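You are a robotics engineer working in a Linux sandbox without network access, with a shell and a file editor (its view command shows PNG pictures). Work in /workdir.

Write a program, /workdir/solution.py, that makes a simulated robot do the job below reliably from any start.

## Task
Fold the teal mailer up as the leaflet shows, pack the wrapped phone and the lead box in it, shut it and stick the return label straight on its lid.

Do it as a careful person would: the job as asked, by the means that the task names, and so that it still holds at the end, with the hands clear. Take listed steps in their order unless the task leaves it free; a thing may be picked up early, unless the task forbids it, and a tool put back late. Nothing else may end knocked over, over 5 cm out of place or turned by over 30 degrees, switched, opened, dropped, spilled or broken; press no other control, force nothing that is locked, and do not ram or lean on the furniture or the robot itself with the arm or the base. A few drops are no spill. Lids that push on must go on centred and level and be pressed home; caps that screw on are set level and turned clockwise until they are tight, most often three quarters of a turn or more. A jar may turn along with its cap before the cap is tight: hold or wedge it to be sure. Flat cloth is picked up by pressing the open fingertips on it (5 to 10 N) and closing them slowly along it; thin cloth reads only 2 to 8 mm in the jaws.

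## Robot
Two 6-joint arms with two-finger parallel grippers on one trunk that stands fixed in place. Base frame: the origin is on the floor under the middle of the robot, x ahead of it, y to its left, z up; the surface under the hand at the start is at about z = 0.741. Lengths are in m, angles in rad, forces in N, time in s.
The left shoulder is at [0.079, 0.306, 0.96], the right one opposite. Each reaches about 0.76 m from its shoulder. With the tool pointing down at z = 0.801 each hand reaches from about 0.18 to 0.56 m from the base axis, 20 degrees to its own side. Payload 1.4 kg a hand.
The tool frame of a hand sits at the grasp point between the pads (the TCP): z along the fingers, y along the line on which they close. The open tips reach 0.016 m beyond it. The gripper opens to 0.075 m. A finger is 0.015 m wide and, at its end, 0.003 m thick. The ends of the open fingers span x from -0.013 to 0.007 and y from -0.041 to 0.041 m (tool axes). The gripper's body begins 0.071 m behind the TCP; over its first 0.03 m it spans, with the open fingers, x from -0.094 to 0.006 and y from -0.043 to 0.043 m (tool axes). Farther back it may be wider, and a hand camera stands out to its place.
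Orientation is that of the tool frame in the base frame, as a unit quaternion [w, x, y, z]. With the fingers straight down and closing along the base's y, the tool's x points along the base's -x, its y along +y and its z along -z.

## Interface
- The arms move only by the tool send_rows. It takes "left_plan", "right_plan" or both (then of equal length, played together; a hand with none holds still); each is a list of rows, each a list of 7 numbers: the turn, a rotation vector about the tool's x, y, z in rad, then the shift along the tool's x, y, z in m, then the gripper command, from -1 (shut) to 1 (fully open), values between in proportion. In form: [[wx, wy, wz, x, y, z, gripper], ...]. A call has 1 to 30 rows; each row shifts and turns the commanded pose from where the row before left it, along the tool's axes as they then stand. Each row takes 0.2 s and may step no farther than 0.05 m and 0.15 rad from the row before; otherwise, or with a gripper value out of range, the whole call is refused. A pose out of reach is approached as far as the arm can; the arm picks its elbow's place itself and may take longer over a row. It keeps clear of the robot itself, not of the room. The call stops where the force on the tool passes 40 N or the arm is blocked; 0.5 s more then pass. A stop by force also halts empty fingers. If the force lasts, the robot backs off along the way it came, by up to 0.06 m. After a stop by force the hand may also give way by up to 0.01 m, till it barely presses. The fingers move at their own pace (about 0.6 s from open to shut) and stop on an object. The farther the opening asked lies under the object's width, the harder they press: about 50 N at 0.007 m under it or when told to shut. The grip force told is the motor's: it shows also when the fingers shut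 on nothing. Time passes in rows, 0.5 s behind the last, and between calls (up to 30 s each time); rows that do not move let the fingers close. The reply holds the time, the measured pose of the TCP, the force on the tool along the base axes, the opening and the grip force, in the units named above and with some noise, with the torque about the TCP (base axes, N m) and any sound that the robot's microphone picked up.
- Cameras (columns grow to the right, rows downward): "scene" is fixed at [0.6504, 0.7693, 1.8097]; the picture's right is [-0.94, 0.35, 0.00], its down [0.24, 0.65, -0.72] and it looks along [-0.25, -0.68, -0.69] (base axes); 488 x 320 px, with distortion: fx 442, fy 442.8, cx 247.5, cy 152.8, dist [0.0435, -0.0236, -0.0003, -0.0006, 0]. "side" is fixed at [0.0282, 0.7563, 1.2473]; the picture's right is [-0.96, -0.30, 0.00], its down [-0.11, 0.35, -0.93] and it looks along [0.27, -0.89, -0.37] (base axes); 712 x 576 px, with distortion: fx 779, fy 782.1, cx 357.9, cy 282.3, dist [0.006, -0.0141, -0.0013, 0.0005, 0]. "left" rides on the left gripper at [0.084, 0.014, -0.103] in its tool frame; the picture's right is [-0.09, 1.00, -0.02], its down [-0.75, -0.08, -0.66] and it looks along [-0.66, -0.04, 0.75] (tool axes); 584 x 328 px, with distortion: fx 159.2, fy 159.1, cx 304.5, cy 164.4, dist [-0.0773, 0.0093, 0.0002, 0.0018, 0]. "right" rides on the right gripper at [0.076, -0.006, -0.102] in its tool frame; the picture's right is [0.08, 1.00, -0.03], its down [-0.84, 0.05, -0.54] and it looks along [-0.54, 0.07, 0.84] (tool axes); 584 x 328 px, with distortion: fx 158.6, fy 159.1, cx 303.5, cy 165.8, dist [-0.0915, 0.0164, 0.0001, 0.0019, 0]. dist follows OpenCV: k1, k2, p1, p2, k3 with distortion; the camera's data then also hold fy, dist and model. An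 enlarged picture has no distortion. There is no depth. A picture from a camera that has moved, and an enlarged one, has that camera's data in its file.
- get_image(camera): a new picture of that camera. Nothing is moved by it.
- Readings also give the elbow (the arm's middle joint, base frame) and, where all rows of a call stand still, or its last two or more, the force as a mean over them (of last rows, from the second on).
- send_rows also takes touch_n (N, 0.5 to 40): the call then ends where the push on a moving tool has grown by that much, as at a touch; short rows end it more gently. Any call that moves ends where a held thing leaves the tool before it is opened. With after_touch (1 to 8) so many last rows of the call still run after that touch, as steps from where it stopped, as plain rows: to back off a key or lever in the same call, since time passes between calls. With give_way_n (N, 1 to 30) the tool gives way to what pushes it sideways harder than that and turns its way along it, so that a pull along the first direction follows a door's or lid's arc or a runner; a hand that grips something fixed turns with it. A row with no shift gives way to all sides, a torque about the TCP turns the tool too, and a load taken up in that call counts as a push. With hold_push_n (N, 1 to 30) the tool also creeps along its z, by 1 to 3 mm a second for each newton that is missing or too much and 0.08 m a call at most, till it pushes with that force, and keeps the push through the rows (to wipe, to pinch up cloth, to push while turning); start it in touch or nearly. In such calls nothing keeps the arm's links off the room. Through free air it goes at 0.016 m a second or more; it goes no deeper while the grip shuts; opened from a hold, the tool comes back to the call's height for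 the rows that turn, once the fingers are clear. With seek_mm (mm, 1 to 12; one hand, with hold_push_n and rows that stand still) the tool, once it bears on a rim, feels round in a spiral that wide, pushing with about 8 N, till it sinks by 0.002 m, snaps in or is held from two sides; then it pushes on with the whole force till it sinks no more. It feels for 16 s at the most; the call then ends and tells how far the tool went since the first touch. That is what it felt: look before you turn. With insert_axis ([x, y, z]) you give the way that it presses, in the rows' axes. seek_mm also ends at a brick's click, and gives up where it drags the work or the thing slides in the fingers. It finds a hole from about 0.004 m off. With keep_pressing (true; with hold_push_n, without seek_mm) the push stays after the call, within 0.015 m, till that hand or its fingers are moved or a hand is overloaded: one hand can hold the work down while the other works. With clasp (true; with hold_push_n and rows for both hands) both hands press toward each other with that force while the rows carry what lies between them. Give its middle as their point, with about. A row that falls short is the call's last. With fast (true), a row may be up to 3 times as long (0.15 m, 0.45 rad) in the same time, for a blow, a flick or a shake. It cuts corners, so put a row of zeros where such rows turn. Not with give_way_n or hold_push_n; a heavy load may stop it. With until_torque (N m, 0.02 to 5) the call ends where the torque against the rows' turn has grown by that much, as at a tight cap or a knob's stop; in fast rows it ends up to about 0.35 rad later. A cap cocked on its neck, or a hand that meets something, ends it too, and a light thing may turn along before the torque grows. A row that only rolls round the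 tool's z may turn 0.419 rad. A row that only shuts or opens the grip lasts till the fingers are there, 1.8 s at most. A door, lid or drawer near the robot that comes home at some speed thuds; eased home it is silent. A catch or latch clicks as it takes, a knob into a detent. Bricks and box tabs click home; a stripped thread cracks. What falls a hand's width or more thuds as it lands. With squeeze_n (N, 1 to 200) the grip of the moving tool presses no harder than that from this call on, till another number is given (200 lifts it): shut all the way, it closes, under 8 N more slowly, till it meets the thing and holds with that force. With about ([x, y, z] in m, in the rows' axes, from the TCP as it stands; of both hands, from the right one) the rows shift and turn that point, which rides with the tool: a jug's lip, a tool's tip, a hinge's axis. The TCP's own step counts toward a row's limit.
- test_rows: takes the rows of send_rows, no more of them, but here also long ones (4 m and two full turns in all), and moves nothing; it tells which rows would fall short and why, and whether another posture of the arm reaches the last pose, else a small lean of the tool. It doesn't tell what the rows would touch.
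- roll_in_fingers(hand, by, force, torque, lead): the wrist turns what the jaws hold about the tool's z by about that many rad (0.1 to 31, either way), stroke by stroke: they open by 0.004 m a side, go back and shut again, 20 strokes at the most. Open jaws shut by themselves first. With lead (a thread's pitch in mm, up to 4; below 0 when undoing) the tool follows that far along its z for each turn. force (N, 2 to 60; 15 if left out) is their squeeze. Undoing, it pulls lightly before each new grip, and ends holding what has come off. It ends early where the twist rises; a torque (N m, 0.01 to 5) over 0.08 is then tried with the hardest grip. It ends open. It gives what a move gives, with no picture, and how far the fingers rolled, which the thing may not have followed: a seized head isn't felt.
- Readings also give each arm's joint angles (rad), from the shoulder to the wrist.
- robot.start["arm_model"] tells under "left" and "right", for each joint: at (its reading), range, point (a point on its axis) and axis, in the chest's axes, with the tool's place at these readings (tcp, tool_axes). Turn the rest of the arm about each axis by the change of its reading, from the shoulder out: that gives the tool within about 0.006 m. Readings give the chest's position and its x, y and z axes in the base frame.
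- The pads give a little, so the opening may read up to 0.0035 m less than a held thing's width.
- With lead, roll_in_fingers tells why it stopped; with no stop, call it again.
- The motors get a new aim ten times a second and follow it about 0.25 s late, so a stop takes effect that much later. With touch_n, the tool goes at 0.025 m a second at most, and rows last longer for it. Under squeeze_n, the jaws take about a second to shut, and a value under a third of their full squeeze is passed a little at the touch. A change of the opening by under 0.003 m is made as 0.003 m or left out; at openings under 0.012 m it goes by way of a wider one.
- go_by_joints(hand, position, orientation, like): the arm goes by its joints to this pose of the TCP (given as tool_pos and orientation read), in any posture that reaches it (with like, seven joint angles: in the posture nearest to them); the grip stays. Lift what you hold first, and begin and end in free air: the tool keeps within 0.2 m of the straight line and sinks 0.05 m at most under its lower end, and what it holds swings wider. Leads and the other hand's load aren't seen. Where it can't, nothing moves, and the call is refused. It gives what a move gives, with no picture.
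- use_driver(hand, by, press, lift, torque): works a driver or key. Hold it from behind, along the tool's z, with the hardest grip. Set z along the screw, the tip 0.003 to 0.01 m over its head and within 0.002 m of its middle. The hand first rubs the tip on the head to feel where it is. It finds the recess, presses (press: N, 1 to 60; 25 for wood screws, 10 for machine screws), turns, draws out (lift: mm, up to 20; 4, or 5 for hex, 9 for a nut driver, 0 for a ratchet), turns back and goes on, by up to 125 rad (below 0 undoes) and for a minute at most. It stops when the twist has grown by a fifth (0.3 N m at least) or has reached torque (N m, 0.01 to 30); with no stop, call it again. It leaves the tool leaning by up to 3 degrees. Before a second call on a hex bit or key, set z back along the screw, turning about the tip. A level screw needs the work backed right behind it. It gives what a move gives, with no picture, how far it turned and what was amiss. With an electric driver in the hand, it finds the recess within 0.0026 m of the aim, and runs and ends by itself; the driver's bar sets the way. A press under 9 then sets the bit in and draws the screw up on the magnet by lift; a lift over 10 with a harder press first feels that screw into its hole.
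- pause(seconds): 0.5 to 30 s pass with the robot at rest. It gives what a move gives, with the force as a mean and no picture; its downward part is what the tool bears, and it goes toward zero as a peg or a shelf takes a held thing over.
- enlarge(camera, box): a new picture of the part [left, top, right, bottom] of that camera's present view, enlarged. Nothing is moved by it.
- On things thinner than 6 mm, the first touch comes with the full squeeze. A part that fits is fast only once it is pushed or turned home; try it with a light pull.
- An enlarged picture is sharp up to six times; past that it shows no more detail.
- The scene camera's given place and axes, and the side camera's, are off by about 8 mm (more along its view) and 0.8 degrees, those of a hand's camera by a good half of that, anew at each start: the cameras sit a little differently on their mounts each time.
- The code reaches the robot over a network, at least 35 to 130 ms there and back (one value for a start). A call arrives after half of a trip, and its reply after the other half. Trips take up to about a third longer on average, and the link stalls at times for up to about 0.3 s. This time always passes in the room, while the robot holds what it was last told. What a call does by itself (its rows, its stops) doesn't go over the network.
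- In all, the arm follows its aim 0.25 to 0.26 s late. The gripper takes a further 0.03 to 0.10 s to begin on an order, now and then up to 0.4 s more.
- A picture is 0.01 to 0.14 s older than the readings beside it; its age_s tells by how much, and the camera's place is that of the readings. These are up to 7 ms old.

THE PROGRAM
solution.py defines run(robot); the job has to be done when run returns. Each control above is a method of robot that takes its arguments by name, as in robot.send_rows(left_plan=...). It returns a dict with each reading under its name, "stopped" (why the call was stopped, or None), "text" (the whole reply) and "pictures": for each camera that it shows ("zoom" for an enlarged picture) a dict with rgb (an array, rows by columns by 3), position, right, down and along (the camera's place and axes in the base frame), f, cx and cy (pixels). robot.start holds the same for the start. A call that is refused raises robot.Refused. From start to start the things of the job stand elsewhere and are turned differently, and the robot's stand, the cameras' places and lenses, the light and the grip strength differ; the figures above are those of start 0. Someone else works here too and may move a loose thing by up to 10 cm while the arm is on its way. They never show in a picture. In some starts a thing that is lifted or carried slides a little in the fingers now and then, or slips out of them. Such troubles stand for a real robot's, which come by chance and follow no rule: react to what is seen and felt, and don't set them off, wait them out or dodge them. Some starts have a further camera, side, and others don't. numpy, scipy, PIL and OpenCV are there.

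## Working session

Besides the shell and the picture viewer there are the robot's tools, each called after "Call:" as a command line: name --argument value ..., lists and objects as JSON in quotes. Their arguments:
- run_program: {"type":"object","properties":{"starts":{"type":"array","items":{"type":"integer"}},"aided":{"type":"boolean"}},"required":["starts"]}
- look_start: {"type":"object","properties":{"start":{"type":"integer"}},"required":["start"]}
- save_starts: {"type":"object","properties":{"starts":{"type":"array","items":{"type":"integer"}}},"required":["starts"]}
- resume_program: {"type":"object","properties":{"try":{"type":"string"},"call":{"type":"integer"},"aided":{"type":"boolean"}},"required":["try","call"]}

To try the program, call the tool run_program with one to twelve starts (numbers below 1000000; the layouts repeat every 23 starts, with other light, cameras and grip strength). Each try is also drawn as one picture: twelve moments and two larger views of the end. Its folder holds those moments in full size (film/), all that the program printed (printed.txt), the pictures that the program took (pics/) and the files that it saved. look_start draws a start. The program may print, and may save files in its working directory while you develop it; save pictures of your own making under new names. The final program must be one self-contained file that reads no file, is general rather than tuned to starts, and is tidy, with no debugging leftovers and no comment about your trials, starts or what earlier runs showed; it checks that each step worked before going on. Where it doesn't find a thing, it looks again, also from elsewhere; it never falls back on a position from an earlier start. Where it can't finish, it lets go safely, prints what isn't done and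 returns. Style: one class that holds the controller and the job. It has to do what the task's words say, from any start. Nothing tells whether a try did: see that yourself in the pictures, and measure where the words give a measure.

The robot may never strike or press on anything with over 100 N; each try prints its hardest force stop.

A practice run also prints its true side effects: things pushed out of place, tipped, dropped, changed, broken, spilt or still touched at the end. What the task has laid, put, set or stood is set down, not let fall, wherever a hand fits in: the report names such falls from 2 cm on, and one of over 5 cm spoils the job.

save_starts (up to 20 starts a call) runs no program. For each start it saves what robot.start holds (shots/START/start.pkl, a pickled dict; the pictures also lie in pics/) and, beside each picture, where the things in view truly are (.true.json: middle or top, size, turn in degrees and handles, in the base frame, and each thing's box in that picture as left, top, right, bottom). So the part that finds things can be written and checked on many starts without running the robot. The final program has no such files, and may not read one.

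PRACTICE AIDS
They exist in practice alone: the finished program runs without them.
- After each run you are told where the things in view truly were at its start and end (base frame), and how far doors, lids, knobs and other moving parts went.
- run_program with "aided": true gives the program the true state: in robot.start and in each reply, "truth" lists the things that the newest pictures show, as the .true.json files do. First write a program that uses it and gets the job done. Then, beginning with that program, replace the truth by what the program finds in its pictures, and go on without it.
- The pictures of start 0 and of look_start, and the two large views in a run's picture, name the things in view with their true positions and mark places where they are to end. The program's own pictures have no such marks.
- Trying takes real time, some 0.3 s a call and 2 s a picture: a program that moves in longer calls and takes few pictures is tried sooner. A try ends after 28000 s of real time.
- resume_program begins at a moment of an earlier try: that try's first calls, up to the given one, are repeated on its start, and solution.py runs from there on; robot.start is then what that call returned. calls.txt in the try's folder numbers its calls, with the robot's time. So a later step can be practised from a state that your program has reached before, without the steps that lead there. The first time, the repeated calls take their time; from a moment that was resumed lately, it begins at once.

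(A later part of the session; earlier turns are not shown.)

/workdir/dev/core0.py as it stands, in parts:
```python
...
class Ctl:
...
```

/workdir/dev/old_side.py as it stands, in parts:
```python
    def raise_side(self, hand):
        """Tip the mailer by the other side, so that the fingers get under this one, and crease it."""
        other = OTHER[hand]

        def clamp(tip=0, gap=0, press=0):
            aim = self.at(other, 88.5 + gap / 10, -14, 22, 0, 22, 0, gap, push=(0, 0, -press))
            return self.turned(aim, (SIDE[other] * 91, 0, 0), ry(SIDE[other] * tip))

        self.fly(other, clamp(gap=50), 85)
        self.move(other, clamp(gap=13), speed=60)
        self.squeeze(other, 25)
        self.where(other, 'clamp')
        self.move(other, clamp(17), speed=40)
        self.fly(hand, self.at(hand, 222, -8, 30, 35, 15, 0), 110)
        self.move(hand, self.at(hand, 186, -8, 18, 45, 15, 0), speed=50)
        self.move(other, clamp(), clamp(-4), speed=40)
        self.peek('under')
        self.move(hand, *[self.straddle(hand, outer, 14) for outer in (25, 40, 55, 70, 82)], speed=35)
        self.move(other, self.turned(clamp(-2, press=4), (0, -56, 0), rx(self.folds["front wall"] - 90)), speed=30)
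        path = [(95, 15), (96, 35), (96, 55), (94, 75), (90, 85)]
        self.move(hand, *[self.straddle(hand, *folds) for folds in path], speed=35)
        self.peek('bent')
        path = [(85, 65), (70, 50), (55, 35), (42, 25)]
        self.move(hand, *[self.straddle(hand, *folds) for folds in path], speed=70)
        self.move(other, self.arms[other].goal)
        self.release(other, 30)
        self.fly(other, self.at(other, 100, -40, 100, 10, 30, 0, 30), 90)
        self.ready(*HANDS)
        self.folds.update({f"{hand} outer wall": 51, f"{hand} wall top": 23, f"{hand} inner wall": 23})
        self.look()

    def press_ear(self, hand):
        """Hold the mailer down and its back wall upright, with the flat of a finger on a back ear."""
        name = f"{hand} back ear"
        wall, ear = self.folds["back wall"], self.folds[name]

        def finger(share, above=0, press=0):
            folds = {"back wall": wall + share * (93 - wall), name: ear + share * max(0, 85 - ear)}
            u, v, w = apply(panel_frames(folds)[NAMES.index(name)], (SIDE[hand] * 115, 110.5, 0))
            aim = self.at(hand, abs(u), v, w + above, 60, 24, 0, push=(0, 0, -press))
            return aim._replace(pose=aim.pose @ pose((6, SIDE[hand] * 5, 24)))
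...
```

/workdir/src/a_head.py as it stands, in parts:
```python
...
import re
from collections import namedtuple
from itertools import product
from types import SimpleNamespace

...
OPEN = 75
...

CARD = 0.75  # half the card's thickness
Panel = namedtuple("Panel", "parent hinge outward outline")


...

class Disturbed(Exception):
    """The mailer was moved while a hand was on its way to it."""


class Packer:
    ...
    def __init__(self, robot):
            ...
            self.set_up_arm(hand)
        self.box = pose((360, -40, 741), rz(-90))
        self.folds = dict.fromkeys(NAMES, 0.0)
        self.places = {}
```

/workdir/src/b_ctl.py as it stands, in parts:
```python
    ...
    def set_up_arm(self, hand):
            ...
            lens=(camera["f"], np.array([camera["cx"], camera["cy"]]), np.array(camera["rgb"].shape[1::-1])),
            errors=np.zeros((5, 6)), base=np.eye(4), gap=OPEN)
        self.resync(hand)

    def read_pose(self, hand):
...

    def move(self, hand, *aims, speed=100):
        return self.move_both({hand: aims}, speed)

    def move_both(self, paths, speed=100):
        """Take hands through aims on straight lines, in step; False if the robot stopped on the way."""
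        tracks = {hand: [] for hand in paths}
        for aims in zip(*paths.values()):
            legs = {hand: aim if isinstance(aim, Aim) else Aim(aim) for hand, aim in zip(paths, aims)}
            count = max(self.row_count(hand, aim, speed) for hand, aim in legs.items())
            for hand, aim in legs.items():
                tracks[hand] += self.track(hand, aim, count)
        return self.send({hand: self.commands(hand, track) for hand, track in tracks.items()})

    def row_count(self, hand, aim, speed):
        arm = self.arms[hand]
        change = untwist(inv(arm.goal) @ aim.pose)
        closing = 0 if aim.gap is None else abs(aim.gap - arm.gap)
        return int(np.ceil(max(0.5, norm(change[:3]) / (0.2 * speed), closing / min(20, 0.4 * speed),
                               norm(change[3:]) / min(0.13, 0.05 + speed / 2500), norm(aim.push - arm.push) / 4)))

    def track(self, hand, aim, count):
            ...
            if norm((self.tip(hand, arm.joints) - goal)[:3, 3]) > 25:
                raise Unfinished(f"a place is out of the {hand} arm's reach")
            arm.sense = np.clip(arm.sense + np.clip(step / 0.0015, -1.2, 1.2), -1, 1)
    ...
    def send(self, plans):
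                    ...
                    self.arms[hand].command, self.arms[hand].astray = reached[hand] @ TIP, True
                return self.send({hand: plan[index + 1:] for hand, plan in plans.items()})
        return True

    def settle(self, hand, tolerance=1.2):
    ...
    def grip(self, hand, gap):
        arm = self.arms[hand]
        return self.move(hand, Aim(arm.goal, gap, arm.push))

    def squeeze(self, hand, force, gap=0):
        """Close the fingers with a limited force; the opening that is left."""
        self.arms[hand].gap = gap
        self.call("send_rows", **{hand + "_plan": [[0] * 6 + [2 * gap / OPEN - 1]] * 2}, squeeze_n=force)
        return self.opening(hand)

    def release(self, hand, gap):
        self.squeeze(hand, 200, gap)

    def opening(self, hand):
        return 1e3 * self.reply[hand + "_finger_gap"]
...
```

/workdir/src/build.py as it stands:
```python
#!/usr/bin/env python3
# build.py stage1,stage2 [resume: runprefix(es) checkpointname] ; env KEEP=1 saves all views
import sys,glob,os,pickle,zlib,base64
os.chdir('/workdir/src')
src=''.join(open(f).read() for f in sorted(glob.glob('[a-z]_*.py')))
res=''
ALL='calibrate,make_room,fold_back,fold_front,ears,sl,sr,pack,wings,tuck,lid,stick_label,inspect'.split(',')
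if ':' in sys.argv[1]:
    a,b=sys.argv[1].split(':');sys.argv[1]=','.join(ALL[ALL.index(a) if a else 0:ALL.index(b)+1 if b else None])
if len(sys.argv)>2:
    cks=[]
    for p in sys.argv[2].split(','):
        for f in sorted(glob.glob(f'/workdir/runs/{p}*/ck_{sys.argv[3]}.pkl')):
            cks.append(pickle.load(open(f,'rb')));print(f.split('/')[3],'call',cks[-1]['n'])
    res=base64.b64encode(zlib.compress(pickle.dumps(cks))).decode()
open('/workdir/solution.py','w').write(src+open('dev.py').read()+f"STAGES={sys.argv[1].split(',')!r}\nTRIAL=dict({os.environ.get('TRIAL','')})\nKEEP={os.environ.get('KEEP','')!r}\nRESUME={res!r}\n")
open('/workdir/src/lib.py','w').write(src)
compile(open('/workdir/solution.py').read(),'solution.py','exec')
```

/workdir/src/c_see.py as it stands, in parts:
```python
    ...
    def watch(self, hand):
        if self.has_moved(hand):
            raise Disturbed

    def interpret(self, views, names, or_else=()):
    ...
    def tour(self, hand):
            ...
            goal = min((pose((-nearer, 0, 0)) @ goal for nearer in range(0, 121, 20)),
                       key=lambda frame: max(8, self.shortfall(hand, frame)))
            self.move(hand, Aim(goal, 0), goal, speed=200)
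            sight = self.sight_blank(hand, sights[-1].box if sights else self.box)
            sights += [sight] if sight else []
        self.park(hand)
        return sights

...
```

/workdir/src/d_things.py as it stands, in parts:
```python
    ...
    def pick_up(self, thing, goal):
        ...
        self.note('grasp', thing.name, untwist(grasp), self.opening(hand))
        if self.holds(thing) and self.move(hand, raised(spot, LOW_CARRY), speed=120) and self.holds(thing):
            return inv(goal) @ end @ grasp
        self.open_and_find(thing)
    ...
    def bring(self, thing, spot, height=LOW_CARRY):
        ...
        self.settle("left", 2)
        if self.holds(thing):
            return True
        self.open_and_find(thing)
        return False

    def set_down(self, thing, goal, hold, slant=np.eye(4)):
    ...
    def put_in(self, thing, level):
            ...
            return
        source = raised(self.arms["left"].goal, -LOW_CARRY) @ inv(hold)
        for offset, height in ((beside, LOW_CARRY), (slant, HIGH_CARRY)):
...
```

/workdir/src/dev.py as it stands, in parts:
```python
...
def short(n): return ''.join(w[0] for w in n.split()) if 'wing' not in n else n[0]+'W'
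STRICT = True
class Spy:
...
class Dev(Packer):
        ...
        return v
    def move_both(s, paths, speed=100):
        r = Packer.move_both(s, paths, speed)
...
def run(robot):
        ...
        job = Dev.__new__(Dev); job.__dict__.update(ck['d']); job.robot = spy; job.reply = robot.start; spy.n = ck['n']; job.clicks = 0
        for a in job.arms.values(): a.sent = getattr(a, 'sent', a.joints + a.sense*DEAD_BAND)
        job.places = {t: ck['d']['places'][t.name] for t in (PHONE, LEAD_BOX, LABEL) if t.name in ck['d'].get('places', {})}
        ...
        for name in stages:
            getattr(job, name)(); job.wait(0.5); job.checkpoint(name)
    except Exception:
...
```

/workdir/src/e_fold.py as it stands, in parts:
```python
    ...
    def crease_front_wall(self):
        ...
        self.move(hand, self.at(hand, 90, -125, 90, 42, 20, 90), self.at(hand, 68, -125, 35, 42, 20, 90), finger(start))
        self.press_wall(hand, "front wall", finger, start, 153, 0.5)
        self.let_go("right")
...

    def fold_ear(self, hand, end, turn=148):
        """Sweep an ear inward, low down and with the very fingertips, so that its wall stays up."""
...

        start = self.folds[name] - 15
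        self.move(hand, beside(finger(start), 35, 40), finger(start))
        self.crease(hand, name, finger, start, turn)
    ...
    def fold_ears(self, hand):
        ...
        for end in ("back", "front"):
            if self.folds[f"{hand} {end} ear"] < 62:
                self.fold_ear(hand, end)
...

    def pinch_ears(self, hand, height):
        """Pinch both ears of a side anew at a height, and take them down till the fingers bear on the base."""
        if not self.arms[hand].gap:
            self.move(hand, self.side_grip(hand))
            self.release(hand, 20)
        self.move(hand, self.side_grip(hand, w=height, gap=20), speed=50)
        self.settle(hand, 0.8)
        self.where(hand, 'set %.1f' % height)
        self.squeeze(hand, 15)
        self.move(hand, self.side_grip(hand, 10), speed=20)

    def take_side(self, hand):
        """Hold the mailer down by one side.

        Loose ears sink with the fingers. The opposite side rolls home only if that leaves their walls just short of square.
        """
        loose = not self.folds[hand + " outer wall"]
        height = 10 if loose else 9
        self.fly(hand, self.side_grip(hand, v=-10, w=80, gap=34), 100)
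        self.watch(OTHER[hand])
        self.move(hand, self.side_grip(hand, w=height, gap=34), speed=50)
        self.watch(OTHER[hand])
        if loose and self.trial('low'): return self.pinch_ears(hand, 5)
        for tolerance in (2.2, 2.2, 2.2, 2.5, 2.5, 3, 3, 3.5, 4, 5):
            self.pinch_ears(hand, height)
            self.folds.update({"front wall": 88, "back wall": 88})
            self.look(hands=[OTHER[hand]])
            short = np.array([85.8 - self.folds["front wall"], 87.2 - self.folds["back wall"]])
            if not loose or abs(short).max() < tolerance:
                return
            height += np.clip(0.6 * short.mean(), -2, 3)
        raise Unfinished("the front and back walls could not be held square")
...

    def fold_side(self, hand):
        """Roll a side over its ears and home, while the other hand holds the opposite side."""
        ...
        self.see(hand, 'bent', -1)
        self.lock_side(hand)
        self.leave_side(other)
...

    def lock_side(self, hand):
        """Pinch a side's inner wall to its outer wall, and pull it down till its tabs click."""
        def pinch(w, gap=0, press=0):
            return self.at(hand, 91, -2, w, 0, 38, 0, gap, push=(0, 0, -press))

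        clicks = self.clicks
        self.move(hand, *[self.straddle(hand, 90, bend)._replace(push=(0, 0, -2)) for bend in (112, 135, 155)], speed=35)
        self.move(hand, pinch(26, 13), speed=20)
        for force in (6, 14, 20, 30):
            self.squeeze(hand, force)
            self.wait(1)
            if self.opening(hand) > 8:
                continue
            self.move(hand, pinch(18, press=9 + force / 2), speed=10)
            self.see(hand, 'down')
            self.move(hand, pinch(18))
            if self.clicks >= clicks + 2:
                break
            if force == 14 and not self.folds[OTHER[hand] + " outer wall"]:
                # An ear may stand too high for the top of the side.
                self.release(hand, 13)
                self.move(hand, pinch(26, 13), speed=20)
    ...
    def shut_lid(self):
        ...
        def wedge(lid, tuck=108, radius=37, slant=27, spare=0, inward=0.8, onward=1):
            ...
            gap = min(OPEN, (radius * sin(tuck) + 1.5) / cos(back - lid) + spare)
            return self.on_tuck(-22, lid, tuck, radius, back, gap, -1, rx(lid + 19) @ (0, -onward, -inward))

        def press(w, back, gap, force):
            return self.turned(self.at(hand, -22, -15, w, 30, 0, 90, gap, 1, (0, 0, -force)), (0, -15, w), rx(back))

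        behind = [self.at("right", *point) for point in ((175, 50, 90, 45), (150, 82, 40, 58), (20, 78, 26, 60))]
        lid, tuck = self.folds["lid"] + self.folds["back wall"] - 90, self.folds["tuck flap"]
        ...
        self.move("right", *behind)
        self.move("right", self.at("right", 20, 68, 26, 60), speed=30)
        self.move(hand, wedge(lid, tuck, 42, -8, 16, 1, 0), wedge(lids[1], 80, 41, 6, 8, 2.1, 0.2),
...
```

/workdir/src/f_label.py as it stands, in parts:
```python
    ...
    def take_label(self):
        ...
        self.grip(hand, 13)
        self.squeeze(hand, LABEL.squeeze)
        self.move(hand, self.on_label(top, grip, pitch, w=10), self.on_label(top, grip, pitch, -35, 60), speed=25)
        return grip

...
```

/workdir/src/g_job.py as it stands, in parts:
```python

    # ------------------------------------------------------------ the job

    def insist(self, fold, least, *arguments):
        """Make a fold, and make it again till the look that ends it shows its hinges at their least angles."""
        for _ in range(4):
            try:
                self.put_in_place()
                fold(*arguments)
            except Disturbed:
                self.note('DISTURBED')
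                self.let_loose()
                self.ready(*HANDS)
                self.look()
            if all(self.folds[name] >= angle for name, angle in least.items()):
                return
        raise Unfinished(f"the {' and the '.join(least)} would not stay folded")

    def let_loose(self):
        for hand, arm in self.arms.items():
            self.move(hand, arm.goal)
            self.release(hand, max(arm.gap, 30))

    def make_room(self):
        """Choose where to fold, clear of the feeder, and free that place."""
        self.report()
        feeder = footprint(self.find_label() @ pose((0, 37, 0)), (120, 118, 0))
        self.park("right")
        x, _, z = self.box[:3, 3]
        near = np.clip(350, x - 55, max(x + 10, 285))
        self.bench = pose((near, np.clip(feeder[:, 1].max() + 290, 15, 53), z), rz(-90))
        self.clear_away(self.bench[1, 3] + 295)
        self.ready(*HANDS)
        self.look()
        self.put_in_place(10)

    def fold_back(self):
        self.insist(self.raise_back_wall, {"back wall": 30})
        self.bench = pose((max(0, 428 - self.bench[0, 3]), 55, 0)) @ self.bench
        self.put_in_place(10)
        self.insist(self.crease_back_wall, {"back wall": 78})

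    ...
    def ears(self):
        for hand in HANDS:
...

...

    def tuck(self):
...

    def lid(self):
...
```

```bash
cd /workdir/src; python3 - <<'E'
from rep import *
f='e_fold.py'
rep(f,'finger, start, 153, 0.5)','finger, start, 157, 0.8)')
rep(f,'''    def fold_ear(self, hand, end, turn=148):''','''    def fold_ear(self, hand, end, turn=151):''')
rep(f,'''        start = self.folds[name] - 15
        self.move(hand, beside''','''        self.folds["back wall"] = min(self.folds["back wall"], 90 if self.folds[OTHER[hand] + " outer wall"] > 85 else 76)
        start = self.folds[name] - 15
        self.move(hand, beside''')
rep(f,'''if self.folds[f"{hand} {end} ear"] < 62:''','''if self.folds[f"{hand} {end} ear"] < EAR_FOLD:''')
rep('a_head.py','''CARD = 0.75  # half the card's thickness
''','''CARD = 0.75  # half the card's thickness
EAR_FOLD = 77  # an ear that is folded less than this stands in the way of its side
''')
setdef(f,'pinch_ears','''    def pinch_ears(self, hand, height):
        """Pinch both ears of a side anew at a height, and take them down till the fingers bear on the base."""
        if not self.arms[hand].gap:
            self.move(hand, self.side_grip(hand))
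            self.release(hand, 20)
        self.move(hand, self.side_grip(hand, w=height, gap=20), speed=50)
        self.settle(hand, 0.8)
        self.where(hand, 'set %.1f' % height)
        self.squeeze(hand, 20)
        self.move(hand, self.side_grip(hand, 2), self.side_grip(hand, 10), speed=20)
        self.folds.update({"front wall": 87, "back wall": 87})
        self.look(hands=[OTHER[hand]])
''')
setdef(f,'take_side','''    def take_side(self, hand):
        """Hold the mailer down by one side."""
        height = 9 if self.folds[hand + " outer wall"] > 85 else 7
        self.fly(hand, self.side_grip(hand, v=-10, w=80, gap=34), 100)
        self.watch(OTHER[hand])
        self.move(hand, self.side_grip(hand, w=height + 2, gap=34), speed=50)
        self.watch(OTHER[hand])
        self.pinch_ears(hand, height)

    def square_walls(self, hand):
        """Hold the front and back walls just short of square, as a side needs them; their ears sink with the fingers."""
        height = 10.5
        for tolerance in (2.2, 2.2, 2.2, 2.4, 2.4, 2.4, 2.7, 2.7, 3, 3, 3.5, 4):
            self.pinch_ears(hand, height)
            short = np.array([86.4 - self.folds["front wall"], 87.6 - self.folds["back wall"]])
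            if abs(short).max() < tolerance:
                return
            height += np.clip(0.6 * short.mean(), -2, 3)
        raise Unfinished("the front and back walls could not be held square")
''')
setdef(f,'fold_side','''    def raise_side(self, hand):
        """Tip the held mailer, so that the fingers get under a flat side, and sweep that up."""
        other, outside = OTHER[hand], self.at(hand, 222, -8, 30, 35, 15, 0)
        sweep = [self.straddle(hand, outer, 14) for outer in (25, 40, 55, 70, 80, 92)]
        self.move(other, self.side_grip(other, 1, 11), speed=30)
        self.fly(hand, outside, 110)
        self.move(hand, self.at(hand, 186, -8, 18, 45, 15, 0), speed=50)
        self.move(other, self.side_grip(other, 1), self.side_grip(other, 10), speed=30)
        self.move(hand, *sweep, speed=35)
        self.see(hand, 'raised', -1)
        self.move(hand, *sweep[::-1], outside, speed=60)
        self.ready(hand)
        self.folds[hand + " outer wall"] = 50
        self.look(hand + " outer wall", hands=[hand], or_else=[{hand + " outer wall": 3, hand + " wall top": 26}])

    def roll_side(self, hand):
        """Bend a raised side over its ears."""
        if self.folds[hand + " inner wall"] > 45:
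            way = [self.at(hand, u, -8, w, 50, 25, 0, OPEN, 1, (-force, 0, 0))
                   for u, w, force in ((150, 25, 0), (126, 23, 0), (113, 35, 0.5), (92, 40, 1.5))]
            way.append(self.straddle(hand, 92, 90)._replace(push=way[-1].push))
        else:
            way = [self.at(hand, 222, -8, 40, 35, 15, 0)] + [self.straddle(hand, outer, 14) for outer in (25, 40, 55, 70, 80)]
            way += [self.straddle(hand, 92, bend) for bend in (15, 35, 55, 75, 90)]
        self.fly(hand, way[0], 130)
        self.move(hand, *way, speed=35)
        self.see(hand, 'bent', -1)

    def fold_side(self, hand):
        """Roll a side over its ears and home, while the other hand holds the opposite side."""
        other, ears = OTHER[hand], [hand + " front ear", hand + " back ear"]
        parts = [f"{hand} {part}" for part in ("outer wall", "wall top", "inner wall")]
        loose = self.folds[other + " outer wall"] < 85
        if min(self.folds[ear] for ear in ears) < EAR_FOLD:
            self.fold_ears(hand)
        if loose and self.folds["back wall"] < 82:
            self.right_back_wall(other)
        self.take_side(other)
        if self.folds[parts[0]] < 30:
            self.raise_side(hand)
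        if self.folds[parts[0]] < 30:
            self.folds.update(dict.fromkeys(ears, EAR_FOLD - 7))
            self.leave_side(other)
            return self.ready(other)
        if loose:
            self.square_walls(other)
        self.roll_side(hand)
        self.lock_side(hand)
        self.leave_side(other)
        self.ready(*HANDS)
        self.folds.update(dict.fromkeys(parts + ears, 90))
        self.look(or_else=[dict(zip(parts, (50, 31, 72)))])
''')
setdef(f,'lock_side','''    def lock_side(self, hand):
        """Pinch a side's inner wall to its outer wall, and pull it down till its tabs click."""
        def pinch(w, gap=0, press=0):
            return self.at(hand, 91, -2, w, 0, 38, 0, gap, push=(0, 0, -press))

        clicks = self.clicks
        self.move(hand, *[self.straddle(hand, 90, bend)._replace(push=(0, 0, -2)) for bend in (112, 135, 155)], speed=35)
        self.move(hand, pinch(26, 13), speed=20)
        for force in (6, 14, 30):
            self.squeeze(hand, force)
            self.wait(1)
            if 4 < self.opening(hand) < 8:
                self.move(hand, pinch(18, press=9 + force / 2), speed=10)
                self.see(hand, 'down')
                self.move(hand, pinch(18))
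            if self.clicks >= clicks + 2:
                break
        self.release(hand, 13)
        self.move(hand, pinch(22, 50))
        self.fly(hand, self.at(hand, 100, -40, 100, 10, 30, 0, 60), 90)
''')
rep('g_job.py','{hand + " back ear": 62, hand + " front ear": 62}','{hand + " back ear": EAR_FOLD, hand + " front ear": EAR_FOLD}')
rep('g_job.py','''    def tuck(self):
''','''    def tuck(self):
        self.put_in_place(15)
''')
rep('c_see.py','key=lambda frame: max(8, self.shortfall(hand, frame)))','key=lambda frame: max(1, self.shortfall(hand, frame)))')
E
./build.py : ; grep -n "clicks\|down " ../runs/111_start{4,5,14}/out.txt ../runs/096_start*/out.txt | grep -c down; grep -h -B1 "down " ../runs/096_start*/out.txt | cut -c1-130 | head -40; cat rep.py
```

```text
27
[454 t742 c21]  (-2,1,-1) yaw -1 tilt 0 fw=89 low=90 lwt=88 liw=92
[454 t742 c21] down l (91.6,-15.4,12.1) miss (1,-13,-6) rot 2 F (0,-4,22) gap 6.2 
--
[501 t804 c23]  (-1,-1,-1) yaw -0 tilt 0 fw=88 row=90 rwt=89 riw=91
[501 t804 c23] down r (89.7,-8.1,9.4) miss (-1,-6,-9) rot 1 F (-2,0,11) gap 6.5 
--
[446 t694 c19]  (2,2,0) yaw -1 tilt 0 fw=91 lbe=90 low=90 lwt=73 liw=107 rfe=88
[446 t694 c19] down l (89.4,-8.8,13.8) miss (-2,-7,-4) rot 2 F (-1,-1,17) gap 6.3 
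[454 t699 c19]  (2,3,0) yaw -1 tilt 0 fw=91 lbe=90 low=90 lwt=73 liw=108 rfe=88
[454 t699 c19] down l (89.6,-11.5,12.4) miss (-1,-9,-6) rot 2 F (0,-0,22) gap 6.0 
[462 t706 c19]  (2,3,0) yaw -1 tilt 0 fw=91 lbe=90 low=90 lwt=73 liw=108 rfe=88
[462 t706 c19] down l (90.9,-15.7,7.0) miss (-0,-14,-11) rot 3 F (-1,1,24) gap 5.8 
--
[404 t645 c18]  (3,3,0) yaw -1 tilt 0 fw=88 lfe=90 lbe=90 low=90 lwt=88 liw=92 rfe=89 rbe=89
[404 t645 c18] down l (90.0,-13.1,10.3) miss (-1,-11,-8) rot 2 F (-0,-1,18) gap 6.2 
--
[448 t703 c19]  (-1,2,0) yaw 0 tilt 0 fw=88 rfe=90 rbe=90 row=90 rwt=88 riw=92
[448 t703 c19] down r (89.0,-12.2,7.5) miss (-2,-10,-10) rot 2 F (-3,-0,10) gap 6.5 
--
[444 t695 c19]  (4,2,0) yaw -1 tilt 0 fw=88 lfe=90 lbe=90 low=90 lwt=89 liw=92 rbe=90
[444 t695 c19] down l (87.2,-11.3,10.3) miss (-4,-9,-8) rot 2 F (-1,1,16) gap 6.2 
--
[491 t755 c21]  (0,2,0) yaw 1 tilt 0 fw=88 rfe=90 rbe=90 row=90 rwt=82 riw=98
[491 t755 c21] down r (88.5,-10.0,15.9) miss (-2,-8,-2) rot 2 F (-1,-3,16) gap 6.2 
--
[499 t762 c21]  (0,2,0) yaw 1 tilt 0 fw=88 rfe=90 rbe=90 row=90 rwt=89 riw=92
[499 t762 c21] down r (88.4,-11.2,13.8) miss (-3,-9,-4) rot 2 F (-2,-2,20) gap 6.2 
--
[406 t664 c21]  (0,4,0) yaw -2 tilt 0 fw=88 lfe=90 low=90 lwt=88 liw=92 rfe=89
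[406 t664 c21] down l (89.7,-7.0,10.3) miss (-1,-5,-8) rot 1 F (-1,3,11) gap 6.5 
--
[472 t750 c23]  (-0,0,0) yaw 0 tilt 0 fw=88 rfe=90 row=90 rwt=89 riw=91
[472 t750 c23] down r (90.4,-12.8,7.9) miss (-1,-11,-10) rot 2 F (-1,-3,16) gap 6.5 
--
[400 t665 c18]  (0,1,0) yaw -1 tilt 0 fw=89 lfe=90 low=90 lwt=84 liw=96 rfe=89 rbe=90
[400 t665 c18] down l (89.3,-8.8,17.3) miss (-2,-7,-1) rot 1 F (-1,-3,18) gap 6.0 
[408 t671 c18]  (0,1,0) yaw -1 tilt 0 fw=89 lfe=90 low=90 lwt=87 liw=94 rfe=89 rbe=90
[408 t671 c18] down l (87.9,-10.8,15.6) miss (-3,-9,-2) rot 1 F (1,-4,24) gap 6.0 
--
[453 t730 c19]  (-0,-3,0) yaw 0 tilt 0 fw=89 rfe=90 rbe=90 row=90 rwt=89 riw=92
def rep(f,a,b,n=1):
    f='/workdir/src/'+f;s=open(f).read();assert s.count(a)>=1,(f,a);open(f,'w').write(s.replace(a,b) if n==0 else s.replace(a,b,n))
def setdef(f,name,text):
    import re
    f='/workdir/src/'+f;s=open(f).read();m=re.search(r'^    def %s\(.*?(?=^    def |^    @|^    # ---|\Z)'%name,s,re.S|re.M)
    text=text.strip('\n')+'\n'
    open(f,'w').write(s[:m.start()]+text+('\n' if m.end()<len(s) else '')+s[m.end():] if m else s.rstrip('\n')+'\n\n'+text)
```

```bash
cd /workdir; dev/T <<'E'
import json
for s in range(23):
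    T={}
    for f in glob.glob(f'/workdir/shots/{s}/pics/*.true.json'):
        d=json.load(open(f))
        for t in (d if isinstance(d,list) else d.get('things',d)):
            T[t['name']]=t
    lf=[n for n in T if 'leaf' in n or 'rack' in n or 'stand' in n]
    print(s,(1e3*np.array(T['teal mailer']['centre'][:2])).round(),[(n,(1e3*np.array(T[n].get('centre',T[n].get('top')))).round()) for n in lf])
E
dev/T <<'E'
for run in ('111_start4','111_start15'):
  for X,Y in ((428,70),(443,108),(415,95)):
    j=dry(run,'tuck',X,Y,-90,fw=89,bw=90,lfe=90,lbe=90,rfe=90,rbe=90,low=90,row=90,lwt=90,rwt=90,liw=90,riw=90,lW=90,rW=90,tf=60)
    for pt in ((20,68,26,60),(20,78,26,60),(150,82,40,58),(175,50,90,45),(45,67,40,45),(45,74,40,45),(140,74,50,45),(30,67,34,55,0,20),(30,67,34,55,0,-20),(30,64,30,55,0,90),(30,72,30,55,0,90),(30,64,30,62,0,90),(30,66,30,55,0,60)):
        a=j.at('right',*pt);B=j.bulk(a);h=B[:,2]-j.box[2,3]
        print(pt,'leaf %.0f'%((578+.63*h-B[:,0])*.846).min(),rate(j,'right',a),end=' | ')
    print()
  break
E
```

```text
0 [ 268. -105.] []
1 [420. -58.] []
2 [339. -69.] []
3 [320. -77.] []
4 [435. -17.] []
5 [491.  44.] []
6 [282.  -2.] []
7 [333.   9.] []
8 [427.  56.] []
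9 [280. -35.] []
10 [239. -46.] []
11 [351.  54.] []
12 [ 407. -170.] []
13 [369. -85.] []
14 [360. -40.] []
15 [ 271. -124.] []
16 [ 328. -124.] []
17 [ 326. -106.] []
18 [ 338. -105.] []
19 [451. -35.] []
20 [253. -22.] []
21 [448. -14.] []
22 [ 314. -139.] []
(20, 68, 26, 60) leaf 4 b/l6 b/rW7 | (20, 78, 26, 60) leaf -4  | (150, 82, 40, 58) leaf 2  | (175, 50, 90, 45) leaf 67  | (45, 67, 40, 45) leaf 26 b/l5 b/rW6 | (45, 74, 40, 45) leaf 20  | (140, 74, 50, 45) leaf 25  | (30, 67, 34, 55, 0, 20) leaf 23 f/bw3 f/l-2 f/rW-2 b/l-3 b/rW-3 | (30, 67, 34, 55, 0, -20) leaf 14 table24 f/bw-1 f/l1 f/rbe1 f/rW3 f/row-0 f/rwt4 f/riw2 | (30, 64, 30, 55, 0, 90) leaf 57 table10 f/bw-5 f/l-9 f/rW-9 f/rwt4 f/riw4 b/l-11 b/tf-3 b/rW-11 | (30, 72, 30, 55, 0, 90) leaf 50 table10 f/bw-1 f/l-8 f/rW-7 f/rwt4 f/riw4 b/l-11 b/tf-3 b/rW-11 | (30, 64, 30, 62, 0, 90) leaf 47 table-8 f/bw-8 f/l-9 f/rbe-1 f/rW-9 f/row-2 f/rwt-4 f/riw-4 b/l-10 b/tf3 b/rW-11 | (30, 66, 30, 55, 0, 60) leaf 70 table11 f/bw-3 f/l-9 f/rW-9 b/l-10 b/rW-10 | 
(20, 68, 26, 60) leaf -8 b/l6 b/rW7 | (20, 78, 26, 60) leaf -17  | (150, 82, 40, 58) leaf -11  | (175, 50, 90, 45) leaf 54  | (45, 67, 40, 45) leaf 13 b/l5 b/rW6 | (45, 74, 40, 45) leaf 7  | (140, 74, 50, 45) leaf 12  | (30, 67, 34, 55, 0, 20) leaf 10 f/bw3 f/l-2 f/rW-2 b/l-3 b/rW-3 | (30, 67, 34, 55, 0, -20) leaf 2 table24 f/bw-1 f/l1 f/rbe1 f/rW3 f/row-0 f/rwt4 f/riw2 | (30, 64, 30, 55, 0, 90) leaf 44 table10 f/bw-5 f/l-9 f/rW-9 f/rwt4 f/riw4 b/l-11 b/tf-3 b/rW-11 | (30, 72, 30, 55, 0, 90) leaf 37 table10 f/bw-1 f/l-8 f/rW-7 f/rwt4 f/riw4 b/l-11 b/tf-3 b/rW-11 | (30, 64, 30, 62, 0, 90) leaf 34 table-8 f/bw-8 f/l-9 f/rbe-1 f/rW-9 f/row-2 f/rwt-4 f/riw-4 b/l-10 b/tf3 b/rW-11 | (30, 66, 30, 55, 0, 60) leaf 57 table11 f/bw-3 f/l-9 f/rW-9 b/l-10 b/rW-10 | 
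(20, 68, 26, 60) leaf 15 b/l6 b/rW7 | (20, 78, 26, 60) leaf 7  | (150, 82, 40, 58) leaf 13  | (175, 50, 90, 45) leaf 78  | (45, 67, 40, 45) leaf 37 b/l5 b/rW6 | (45, 74, 40, 45) leaf 31  | (140, 74, 50, 45) leaf 36  | (30, 67, 34, 55, 0, 20) leaf 34 f/bw3 f/l-2 f/rW-2 b/l-3 b/rW-3 | (30, 67, 34, 55, 0, -20) leaf 25 table24 f/bw-1 f/l1 f/rbe1 f/rW3 f/row-0 f/rwt4 f/riw2 | (30, 64, 30, 55, 0, 90) leaf 68 table10 f/bw-5 f/l-9 f/rW-9 f/rwt4 f/riw4 b/l-11 b/tf-3 b/rW-11 | (30, 72, 30, 55, 0, 90) leaf 61 table10 f/bw-1 f/l-8 f/rW-7 f/rwt4 f/riw4 b/l-11 b/tf-3 b/rW-11 | (30, 64, 30, 62, 0, 90) leaf 58 table-8 f/bw-8 f/l-9 f/rbe-1 f/rW-9 f/row-2 f/rwt-4 f/riw-4 b/l-10 b/tf3 b/rW-11 | (30, 66, 30, 55, 0, 60) leaf 81 table11 f/bw-3 f/l-9 f/rW-9 b/l-10 b/rW-10 | 
```

```bash
cd /workdir/src; python3 - <<'E'
from rep import *
f='e_fold.py'
rep(f,'self.on_tuck(-22, lid','self.on_tuck(-30, lid')
rep(f,'self.at(hand, -22, -15, w','self.at(hand, -30, -15, w')
rep(f,'((175, 50, 90, 45), (150, 82, 40, 58), (20, 78, 26, 60))','((175, 50, 90, 40), (140, 76, 45, 47), (40, 75, 36, 48))')
rep(f,'self.at("right", 20, 68, 26, 60)','self.at("right", 40, 68, 36, 48)')
E
./build.py :; cd ..; dev/T <<'E'
for run in ('111_start4',):
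  for X,Y in ((428,70),(443,108),(415,95)):
    j=dry(run,'tuck',X,Y,-90,fw=89,bw=90,lfe=90,lbe=90,rfe=90,rbe=90,low=90,row=90,lwt=90,rwt=90,liw=90,riw=90,lW=90,rW=90,tf=60)
    j.watch=j.recommand=lambda h:0; j.clicks=0
    import io,contextlib,re
    b=io.StringIO()
    with contextlib.redirect_stdout(b): j.ready(*HANDS);j.shut_lid()
    print(X,Y,[ (l.split(']')[0].strip(),re.findall('(?:OTHER|ARMS|REACH|table)-?\d+',l)) for l in b.getvalue().split('\n') if re.search('OTHER|ARMS|REACH|table',l)])
    print([l for l in b.getvalue().split('\n') if l.startswith('  r')])
E
```

```text
428 70 []
['  r [40 68 36] b/l6 b/rW7 ']
443 108 []
['  r [40 68 36] b/l6 b/rW7 ']
415 95 []
['  r [40 68 36] b/l6 b/rW7 ']/workdir/src/tmp0.py:9: SyntaxWarning: invalid escape sequence '\d'
  print(X,Y,[ (l.split(']')[0].strip(),re.findall('(?:OTHER|ARMS|REACH|table)-?\d+',l)) for l in b.getvalue().split('\n') if re.search('OTHER|ARMS|REACH|table',l)])
```

```bash
cd /workdir; dev/T <<'E'
import copy
j=job('111_start4','calibrate')
for a in j.arms.values(): a.errors=np.zeros((5,6));a.base=np.eye(4)
j.read_joints=lambda h:j.arms[h].joints
for thr in (8,1):
  bad=0;worst=0;N=[]
  for hand in HANDS:
    sign=SIDE[hand]
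    for X,Y,Z in product((320,370,420),(-80,-35,0,30),(730,750)):
        a=j.arms[hand];a.goal=j.rest_pose(hand);a.joints=j.solve(hand,a.goal);a.push=np.zeros(3)
        anchor=np.array([X,Y,Z]);n=[]
        for k,(u,v,w,out,back,roll) in enumerate(POSTURES):
            goal = pose(anchor + (v, -sign * u, w), rz(-90) @ ry(sign * out) @ rx(back) @ rz(sign * roll) @ DOWN)
            g = min((pose((-nearer, 0, 0)) @ goal for nearer in range(0, 121, 20)),key=lambda frame: max(thr, j.shortfall(hand, frame)))
            n.append(goal[0,3]-g[0,3])
            try:
                aim=Aim(g,0);j.track(hand,aim,j.row_count(hand,aim,200))
            except Unfinished:
                bad+=1;print('bad',thr,hand,X,Y,Z,k);a.goal=g;a.joints=j.solve(hand,g)
        N.append(n)
  print(thr,bad,np.mean(N,0),np.max(N,0))
E
```

```text
bad 8 left 420 30 750 6
8 1 [ 0.   0.   2.1  0.   0.   0.   1.2 11.2  0.   0.   0.   0. ] [ 0.  0. 40.  0.  0.  0. 20. 60.  0.  0.  0.  0.]
1 0 [ 0.   0.   4.2  0.   0.   0.  12.1 31.2  0.   0.   0.   0. ] [ 0.  0. 60.  0.  0.  0. 80. 80.  0.  0.  0.  0.]
```

```bash
cd /workdir/src; grep -h STOP ../runs/111_*/out.txt | head -3 | cut -c1-330; python3 - <<'E'
from rep import *
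f='b_ctl.py'
setdef(f,'move','''    def move(self, hand, *aims, speed=100):
        self.move_both({hand: aims}, speed)
''')
setdef(f,'move_both','''    def move_both(self, paths, speed=100):
        """Take hands through aims on straight lines, in step; nothing moves if one of them is out of reach."""
        states = {hand: dict(vars(self.arms[hand])) for hand in paths}
        tracks = {hand: [] for hand in paths}
        try:
            for aims in zip(*paths.values()):
                legs = {hand: aim if isinstance(aim, Aim) else Aim(aim) for hand, aim in zip(paths, aims)}
                count = max(self.row_count(hand, aim, speed) for hand, aim in legs.items())
                for hand, aim in legs.items():
                    tracks[hand] += self.track(hand, aim, count)
        except OutOfReach:
            for hand, state in states.items():
                vars(self.arms[hand]).update(state)
            raise
        self.send({hand: self.commands(hand, track) for hand, track in tracks.items()})
''')
rep(f,'raise Unfinished(f"a place is out of','raise OutOfReach(f"a place is out of')
rep(f,'''        except Unfinished:
            return False''','''        except OutOfReach:
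            return False''')
rep(f,'''                    self.resync(hand)
                return False''','''                    self.resync(hand)
                raise Disturbed("a hand met something")''')
rep(f,'''for hand, plan in plans.items()})
        return True
''','''for hand, plan in plans.items()})
''')
rep(f,'        return self.move(hand, Aim(arm.goal, gap, arm.push))','        self.move(hand, Aim(arm.goal, gap, arm.push))')
rep(f,'''        """Close the fingers with a limited force; the opening that is left."""''','''        """Close the fingers with a limited force."""''')
rep(f,''', squeeze_n=force)
        return self.opening(hand)
''',''', squeeze_n=force)
''')
rep(f,'''        self.squeeze(hand, 200, gap)
''','''        self.squeeze(hand, 200, gap)
        self.arms[hand].source = None
''')
rep(f,'base=np.eye(4), gap=OPEN)','base=np.eye(4), gap=OPEN, source=None)')
rep('a_head.py','''class Disturbed(Exception):
    """The mailer was moved while a hand was on its way to it."""''','''class OutOfReach(Unfinished):
    """An arm cannot follow a path."""


class Disturbed(Unfinished):
    """A hand met something, or the mailer was moved while a hand was on its way to it."""''')
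rep('a_head.py','''        self.box = pose((360, -40, 741), rz(-90))
''','''        self.box = pose((360, -40, 741), rz(-90))  # the mailer's pose; at first the middle of the search for it
        self.bench = self.far_bench = None  # where it is folded, and where once its back wall is up
''')
f='c_see.py'
rep(f,'            raise Disturbed\n','            raise Disturbed("the mailer was moved")\n')
rep(f,'''            self.move(hand, Aim(goal, 0), goal, speed=200)
            sight =''','''            try:
                self.move(hand, Aim(goal, 0), goal, speed=200)
            except OutOfReach:
                continue
            sight =''')
f='d_things.py'
rep(f,'''        if self.holds(thing) and self.move(hand, raised(spot, LOW_CARRY), speed=120) and self.holds(thing):
            return''','''        if self.holds(thing):
            self.arms[hand].source = spot
            self.move(hand, raised(spot, LOW_CARRY), speed=120)
        if self.holds(thing):
            return''')
rep(f,'source = raised(self.arms["left"].goal, -LOW_CARRY) @ inv(hold)','source = self.arms["left"].source @ inv(hold)')
rep('f_label.py','''        self.squeeze(hand, LABEL.squeeze)
''','''        self.squeeze(hand, LABEL.squeeze)
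        self.arms[hand].source = self.arms[hand].goal
''')
open('g_job.py','w').write('''
    # ------------------------------------------------------------ the job

    def withdraw(self):
        """Put back what the hands carry, open them and draw them back."""
        for hand, arm in self.arms.items():
            source = arm.source
            if source is not None:
                self.fly(hand, Aim(raised(source, 20)), HIGH_CARRY + 5)
            self.move(hand, arm.goal if source is None else source, speed=50)
            self.release(hand, np.clip(self.opening(hand) + 8, 30, OPEN))
            if source is not None:
                self.move(hand, source @ pose((0, 0, -35)), speed=50)
        self.ready(*HANDS)

    def attempt(self, action, *arguments):
        """Do something; False, with the hands drawn back and the mailer found anew, if that was disturbed."""
        try:
            action(*arguments)
        except Disturbed as why:
            self.note('DISTURBED', why)
            self.withdraw()
            self.look()
            return False
        return True

    def insist(self, fold, least, *arguments):
        """Make a fold, and make it again till the look that ends it shows its hinges at their least angles."""
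        tries = 0
        while any(self.folds[name] < angle for name, angle in least.items()):
            if tries == 5:
                raise Unfinished(f"the {' and the '.join(least)} would not stay folded")
            tries += 1
            self.put_in_place()
            self.attempt(fold, *arguments)

    def make_room(self):
        """Choose where to fold, clear of the feeder, and free that place."""
        self.report()
        feeder = footprint(self.find_label() @ pose((0, 37, 0)), (120, 118, 0))
        self.park("right")
        x, _, z = self.box[:3, 3]
        near, y = np.clip(350, x - 55, max(x + 10, 285)), np.clip(feeder[:, 1].max() + 290, 15, 53)
        self.bench, self.far_bench = pose((near, y, z), rz(-90)), pose((428, y + 55, z), rz(-90))
        self.clear_away(y + 295)
        self.ready(*HANDS)
        self.look()
        self.put_in_place(10)

    def fold_back_wall(self):
        self.insist(self.raise_back_wall, {"back wall": 30})
        self.bench = self.far_bench
        self.put_in_place(10)
        self.insist(self.crease_back_wall, {"back wall": 78})

    def fold_front_wall(self):
        self.insist(self.raise_front_wall, {"front wall": 30})
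        self.insist(self.crease_front_wall, {"front wall": 68})

    def fold_all_ears(self):
        for hand in HANDS:
            self.insist(self.fold_ears, {hand + " back ear": EAR_FOLD, hand + " front ear": EAR_FOLD}, hand)

    def fold_sides(self):
        for hand in HANDS:
            self.insist(self.fold_side, {hand + " outer wall": 85}, hand)
        self.folds.update({"front wall": 89, "back wall": 90})

    def contains(self, thing):
        return (abs((inv(self.box) @ self.places[thing])[:2, 3]) < (70, 50)).all()

    def pack(self):
        """Lay the phone on the mailer's floor and the lead box on the phone."""
        level = CARD
        for thing in (PHONE, LEAD_BOX):
            level, tries = level + thing.size[2], 0
            while not self.contains(thing):
                if tries == 5:
                    raise Unfinished(f"the {thing.name} could not be laid in the mailer")
                tries += 1
                self.put_in_place()
                self.attempt(self.put_in, thing, level)
                self.things()
                self.ready(*HANDS)
                self.look()

    def fold_flaps(self):
        for hand in HANDS:
            self.insist(self.fold_wing, {hand + " lid wing": 85}, hand)
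        self.put_in_place(15)
        self.insist(self.crease_tuck, {"tuck flap": 35})

    def shut(self):
        self.insist(self.shut_lid, {"lid": 85})

    def work(self):
        """Do the job's steps in their order; where one cannot be done, let go and tell what is left."""
        steps = {"find the mailer": self.calibrate,
                 "make room for it": self.make_room,
                 "fold up the back wall": self.fold_back_wall,
                 "fold up the front wall": self.fold_front_wall,
                 "turn in the ears": self.fold_all_ears,
                 "roll the sides home": self.fold_sides,
                 "pack the phone and the lead box": self.pack,
                 "fold the lid's wings and tuck flap": self.fold_flaps,
                 "shut the lid": self.shut,
                 "stick on the return label": self.stick_label,
                 "check the parcel": self.inspect}
        for index, step in enumerate(steps.values()):
            try:
                if not any(self.attempt(step) for _ in range(3)):
                    raise Unfinished("a hand met something again and again")
            except (Unfinished, self.robot.Refused) as reason:
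                print(f"Stopped: {reason}. Not done: {', '.join(list(steps)[index:])}.")
                with suppress(Unfinished, self.robot.Refused):
                    self.withdraw()
                return
        print("The mailer is folded, packed, shut and labelled.")
''')
rep('a_head.py','from collections import namedtuple\n','from collections import namedtuple\nfrom contextlib import suppress\n')
rep('build.py',"fold_back,fold_front,ears,sl,sr,pack,wings,tuck,lid,","fold_back_wall,fold_front_wall,fold_all_ears,fold_sides,pack,fold_flaps,shut,")
rep('dev.py','STRICT = True','STRICT = False')
rep('dev.py',"getattr(job, name)(); job.wait","assert any(job.attempt(getattr(job, name)) for _ in range(3)); job.wait")
rep('dev.py',"a.sent = getattr(a, 'sent', a.joints + a.sense*DEAD_BAND)","a.source = getattr(a, 'source', None)")
open('final.py','w').write('''#!/usr/bin/env python3
# writes the finished program (no dev calls) to /workdir/solution.py
import glob,os,re
os.chdir('/workdir/src')
src=''.join(open(f).read() for f in sorted(glob.glob('[a-w]_*.py')))
DEV=r'self\\.(see|peek|shot|where|note|things|snap|lab|lerr|report|ang|trial)\\('
out=[]
for l in src.split('\\n'):
    if re.match(r'\\s*'+DEV,l) or l.endswith('# dev'): continue
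    assert not re.search(DEV,l),l
    out.append(l.replace(' as why:',':'))
src='\\n'.join(out).rstrip()+'\\n\\n\\ndef run(robot):\\n    Packer(robot).work()\\n'
compile(src,'solution.py','exec')
open('/workdir/solution.py','w').write(src)
print(len(src.split('\\n')),'lines; over 120:',[i+1 for i,l in enumerate(src.split('\\n')) if len(l)>120])
''')
E
chmod +x final.py; ./final.py; python3 -m pyflakes ../solution.py 2>&1 | head; ./build.py :
```

```text
  !! call 414 t665 ['left_plan'] STOP stopped in row 4 (left hand): the held thing left the tool
  !! call 463 t727 ['right_plan'] STOP stopped in row 4 (right hand): the held thing left the tool
  !! call 248 t364 ['left_plan'] STOP stopped in row 4 (left hand): the held thing left the tool
1911 lines; over 120: [136, 984, 996, 1179, 1190, 1293, 1297, 1312, 1368, 1369, 1378, 1440, 1488, 1524, 1560, 1613, 1735]
python3.13: No module named pyflakes
```

```bash
cd /workdir/src; sed -i 's/Aim(raised(source, 20)), HIGH_CARRY + 5)/Aim(raised(source, 20)), 120)/' g_job.py; ./build.py :
```

```text
(no output)
```

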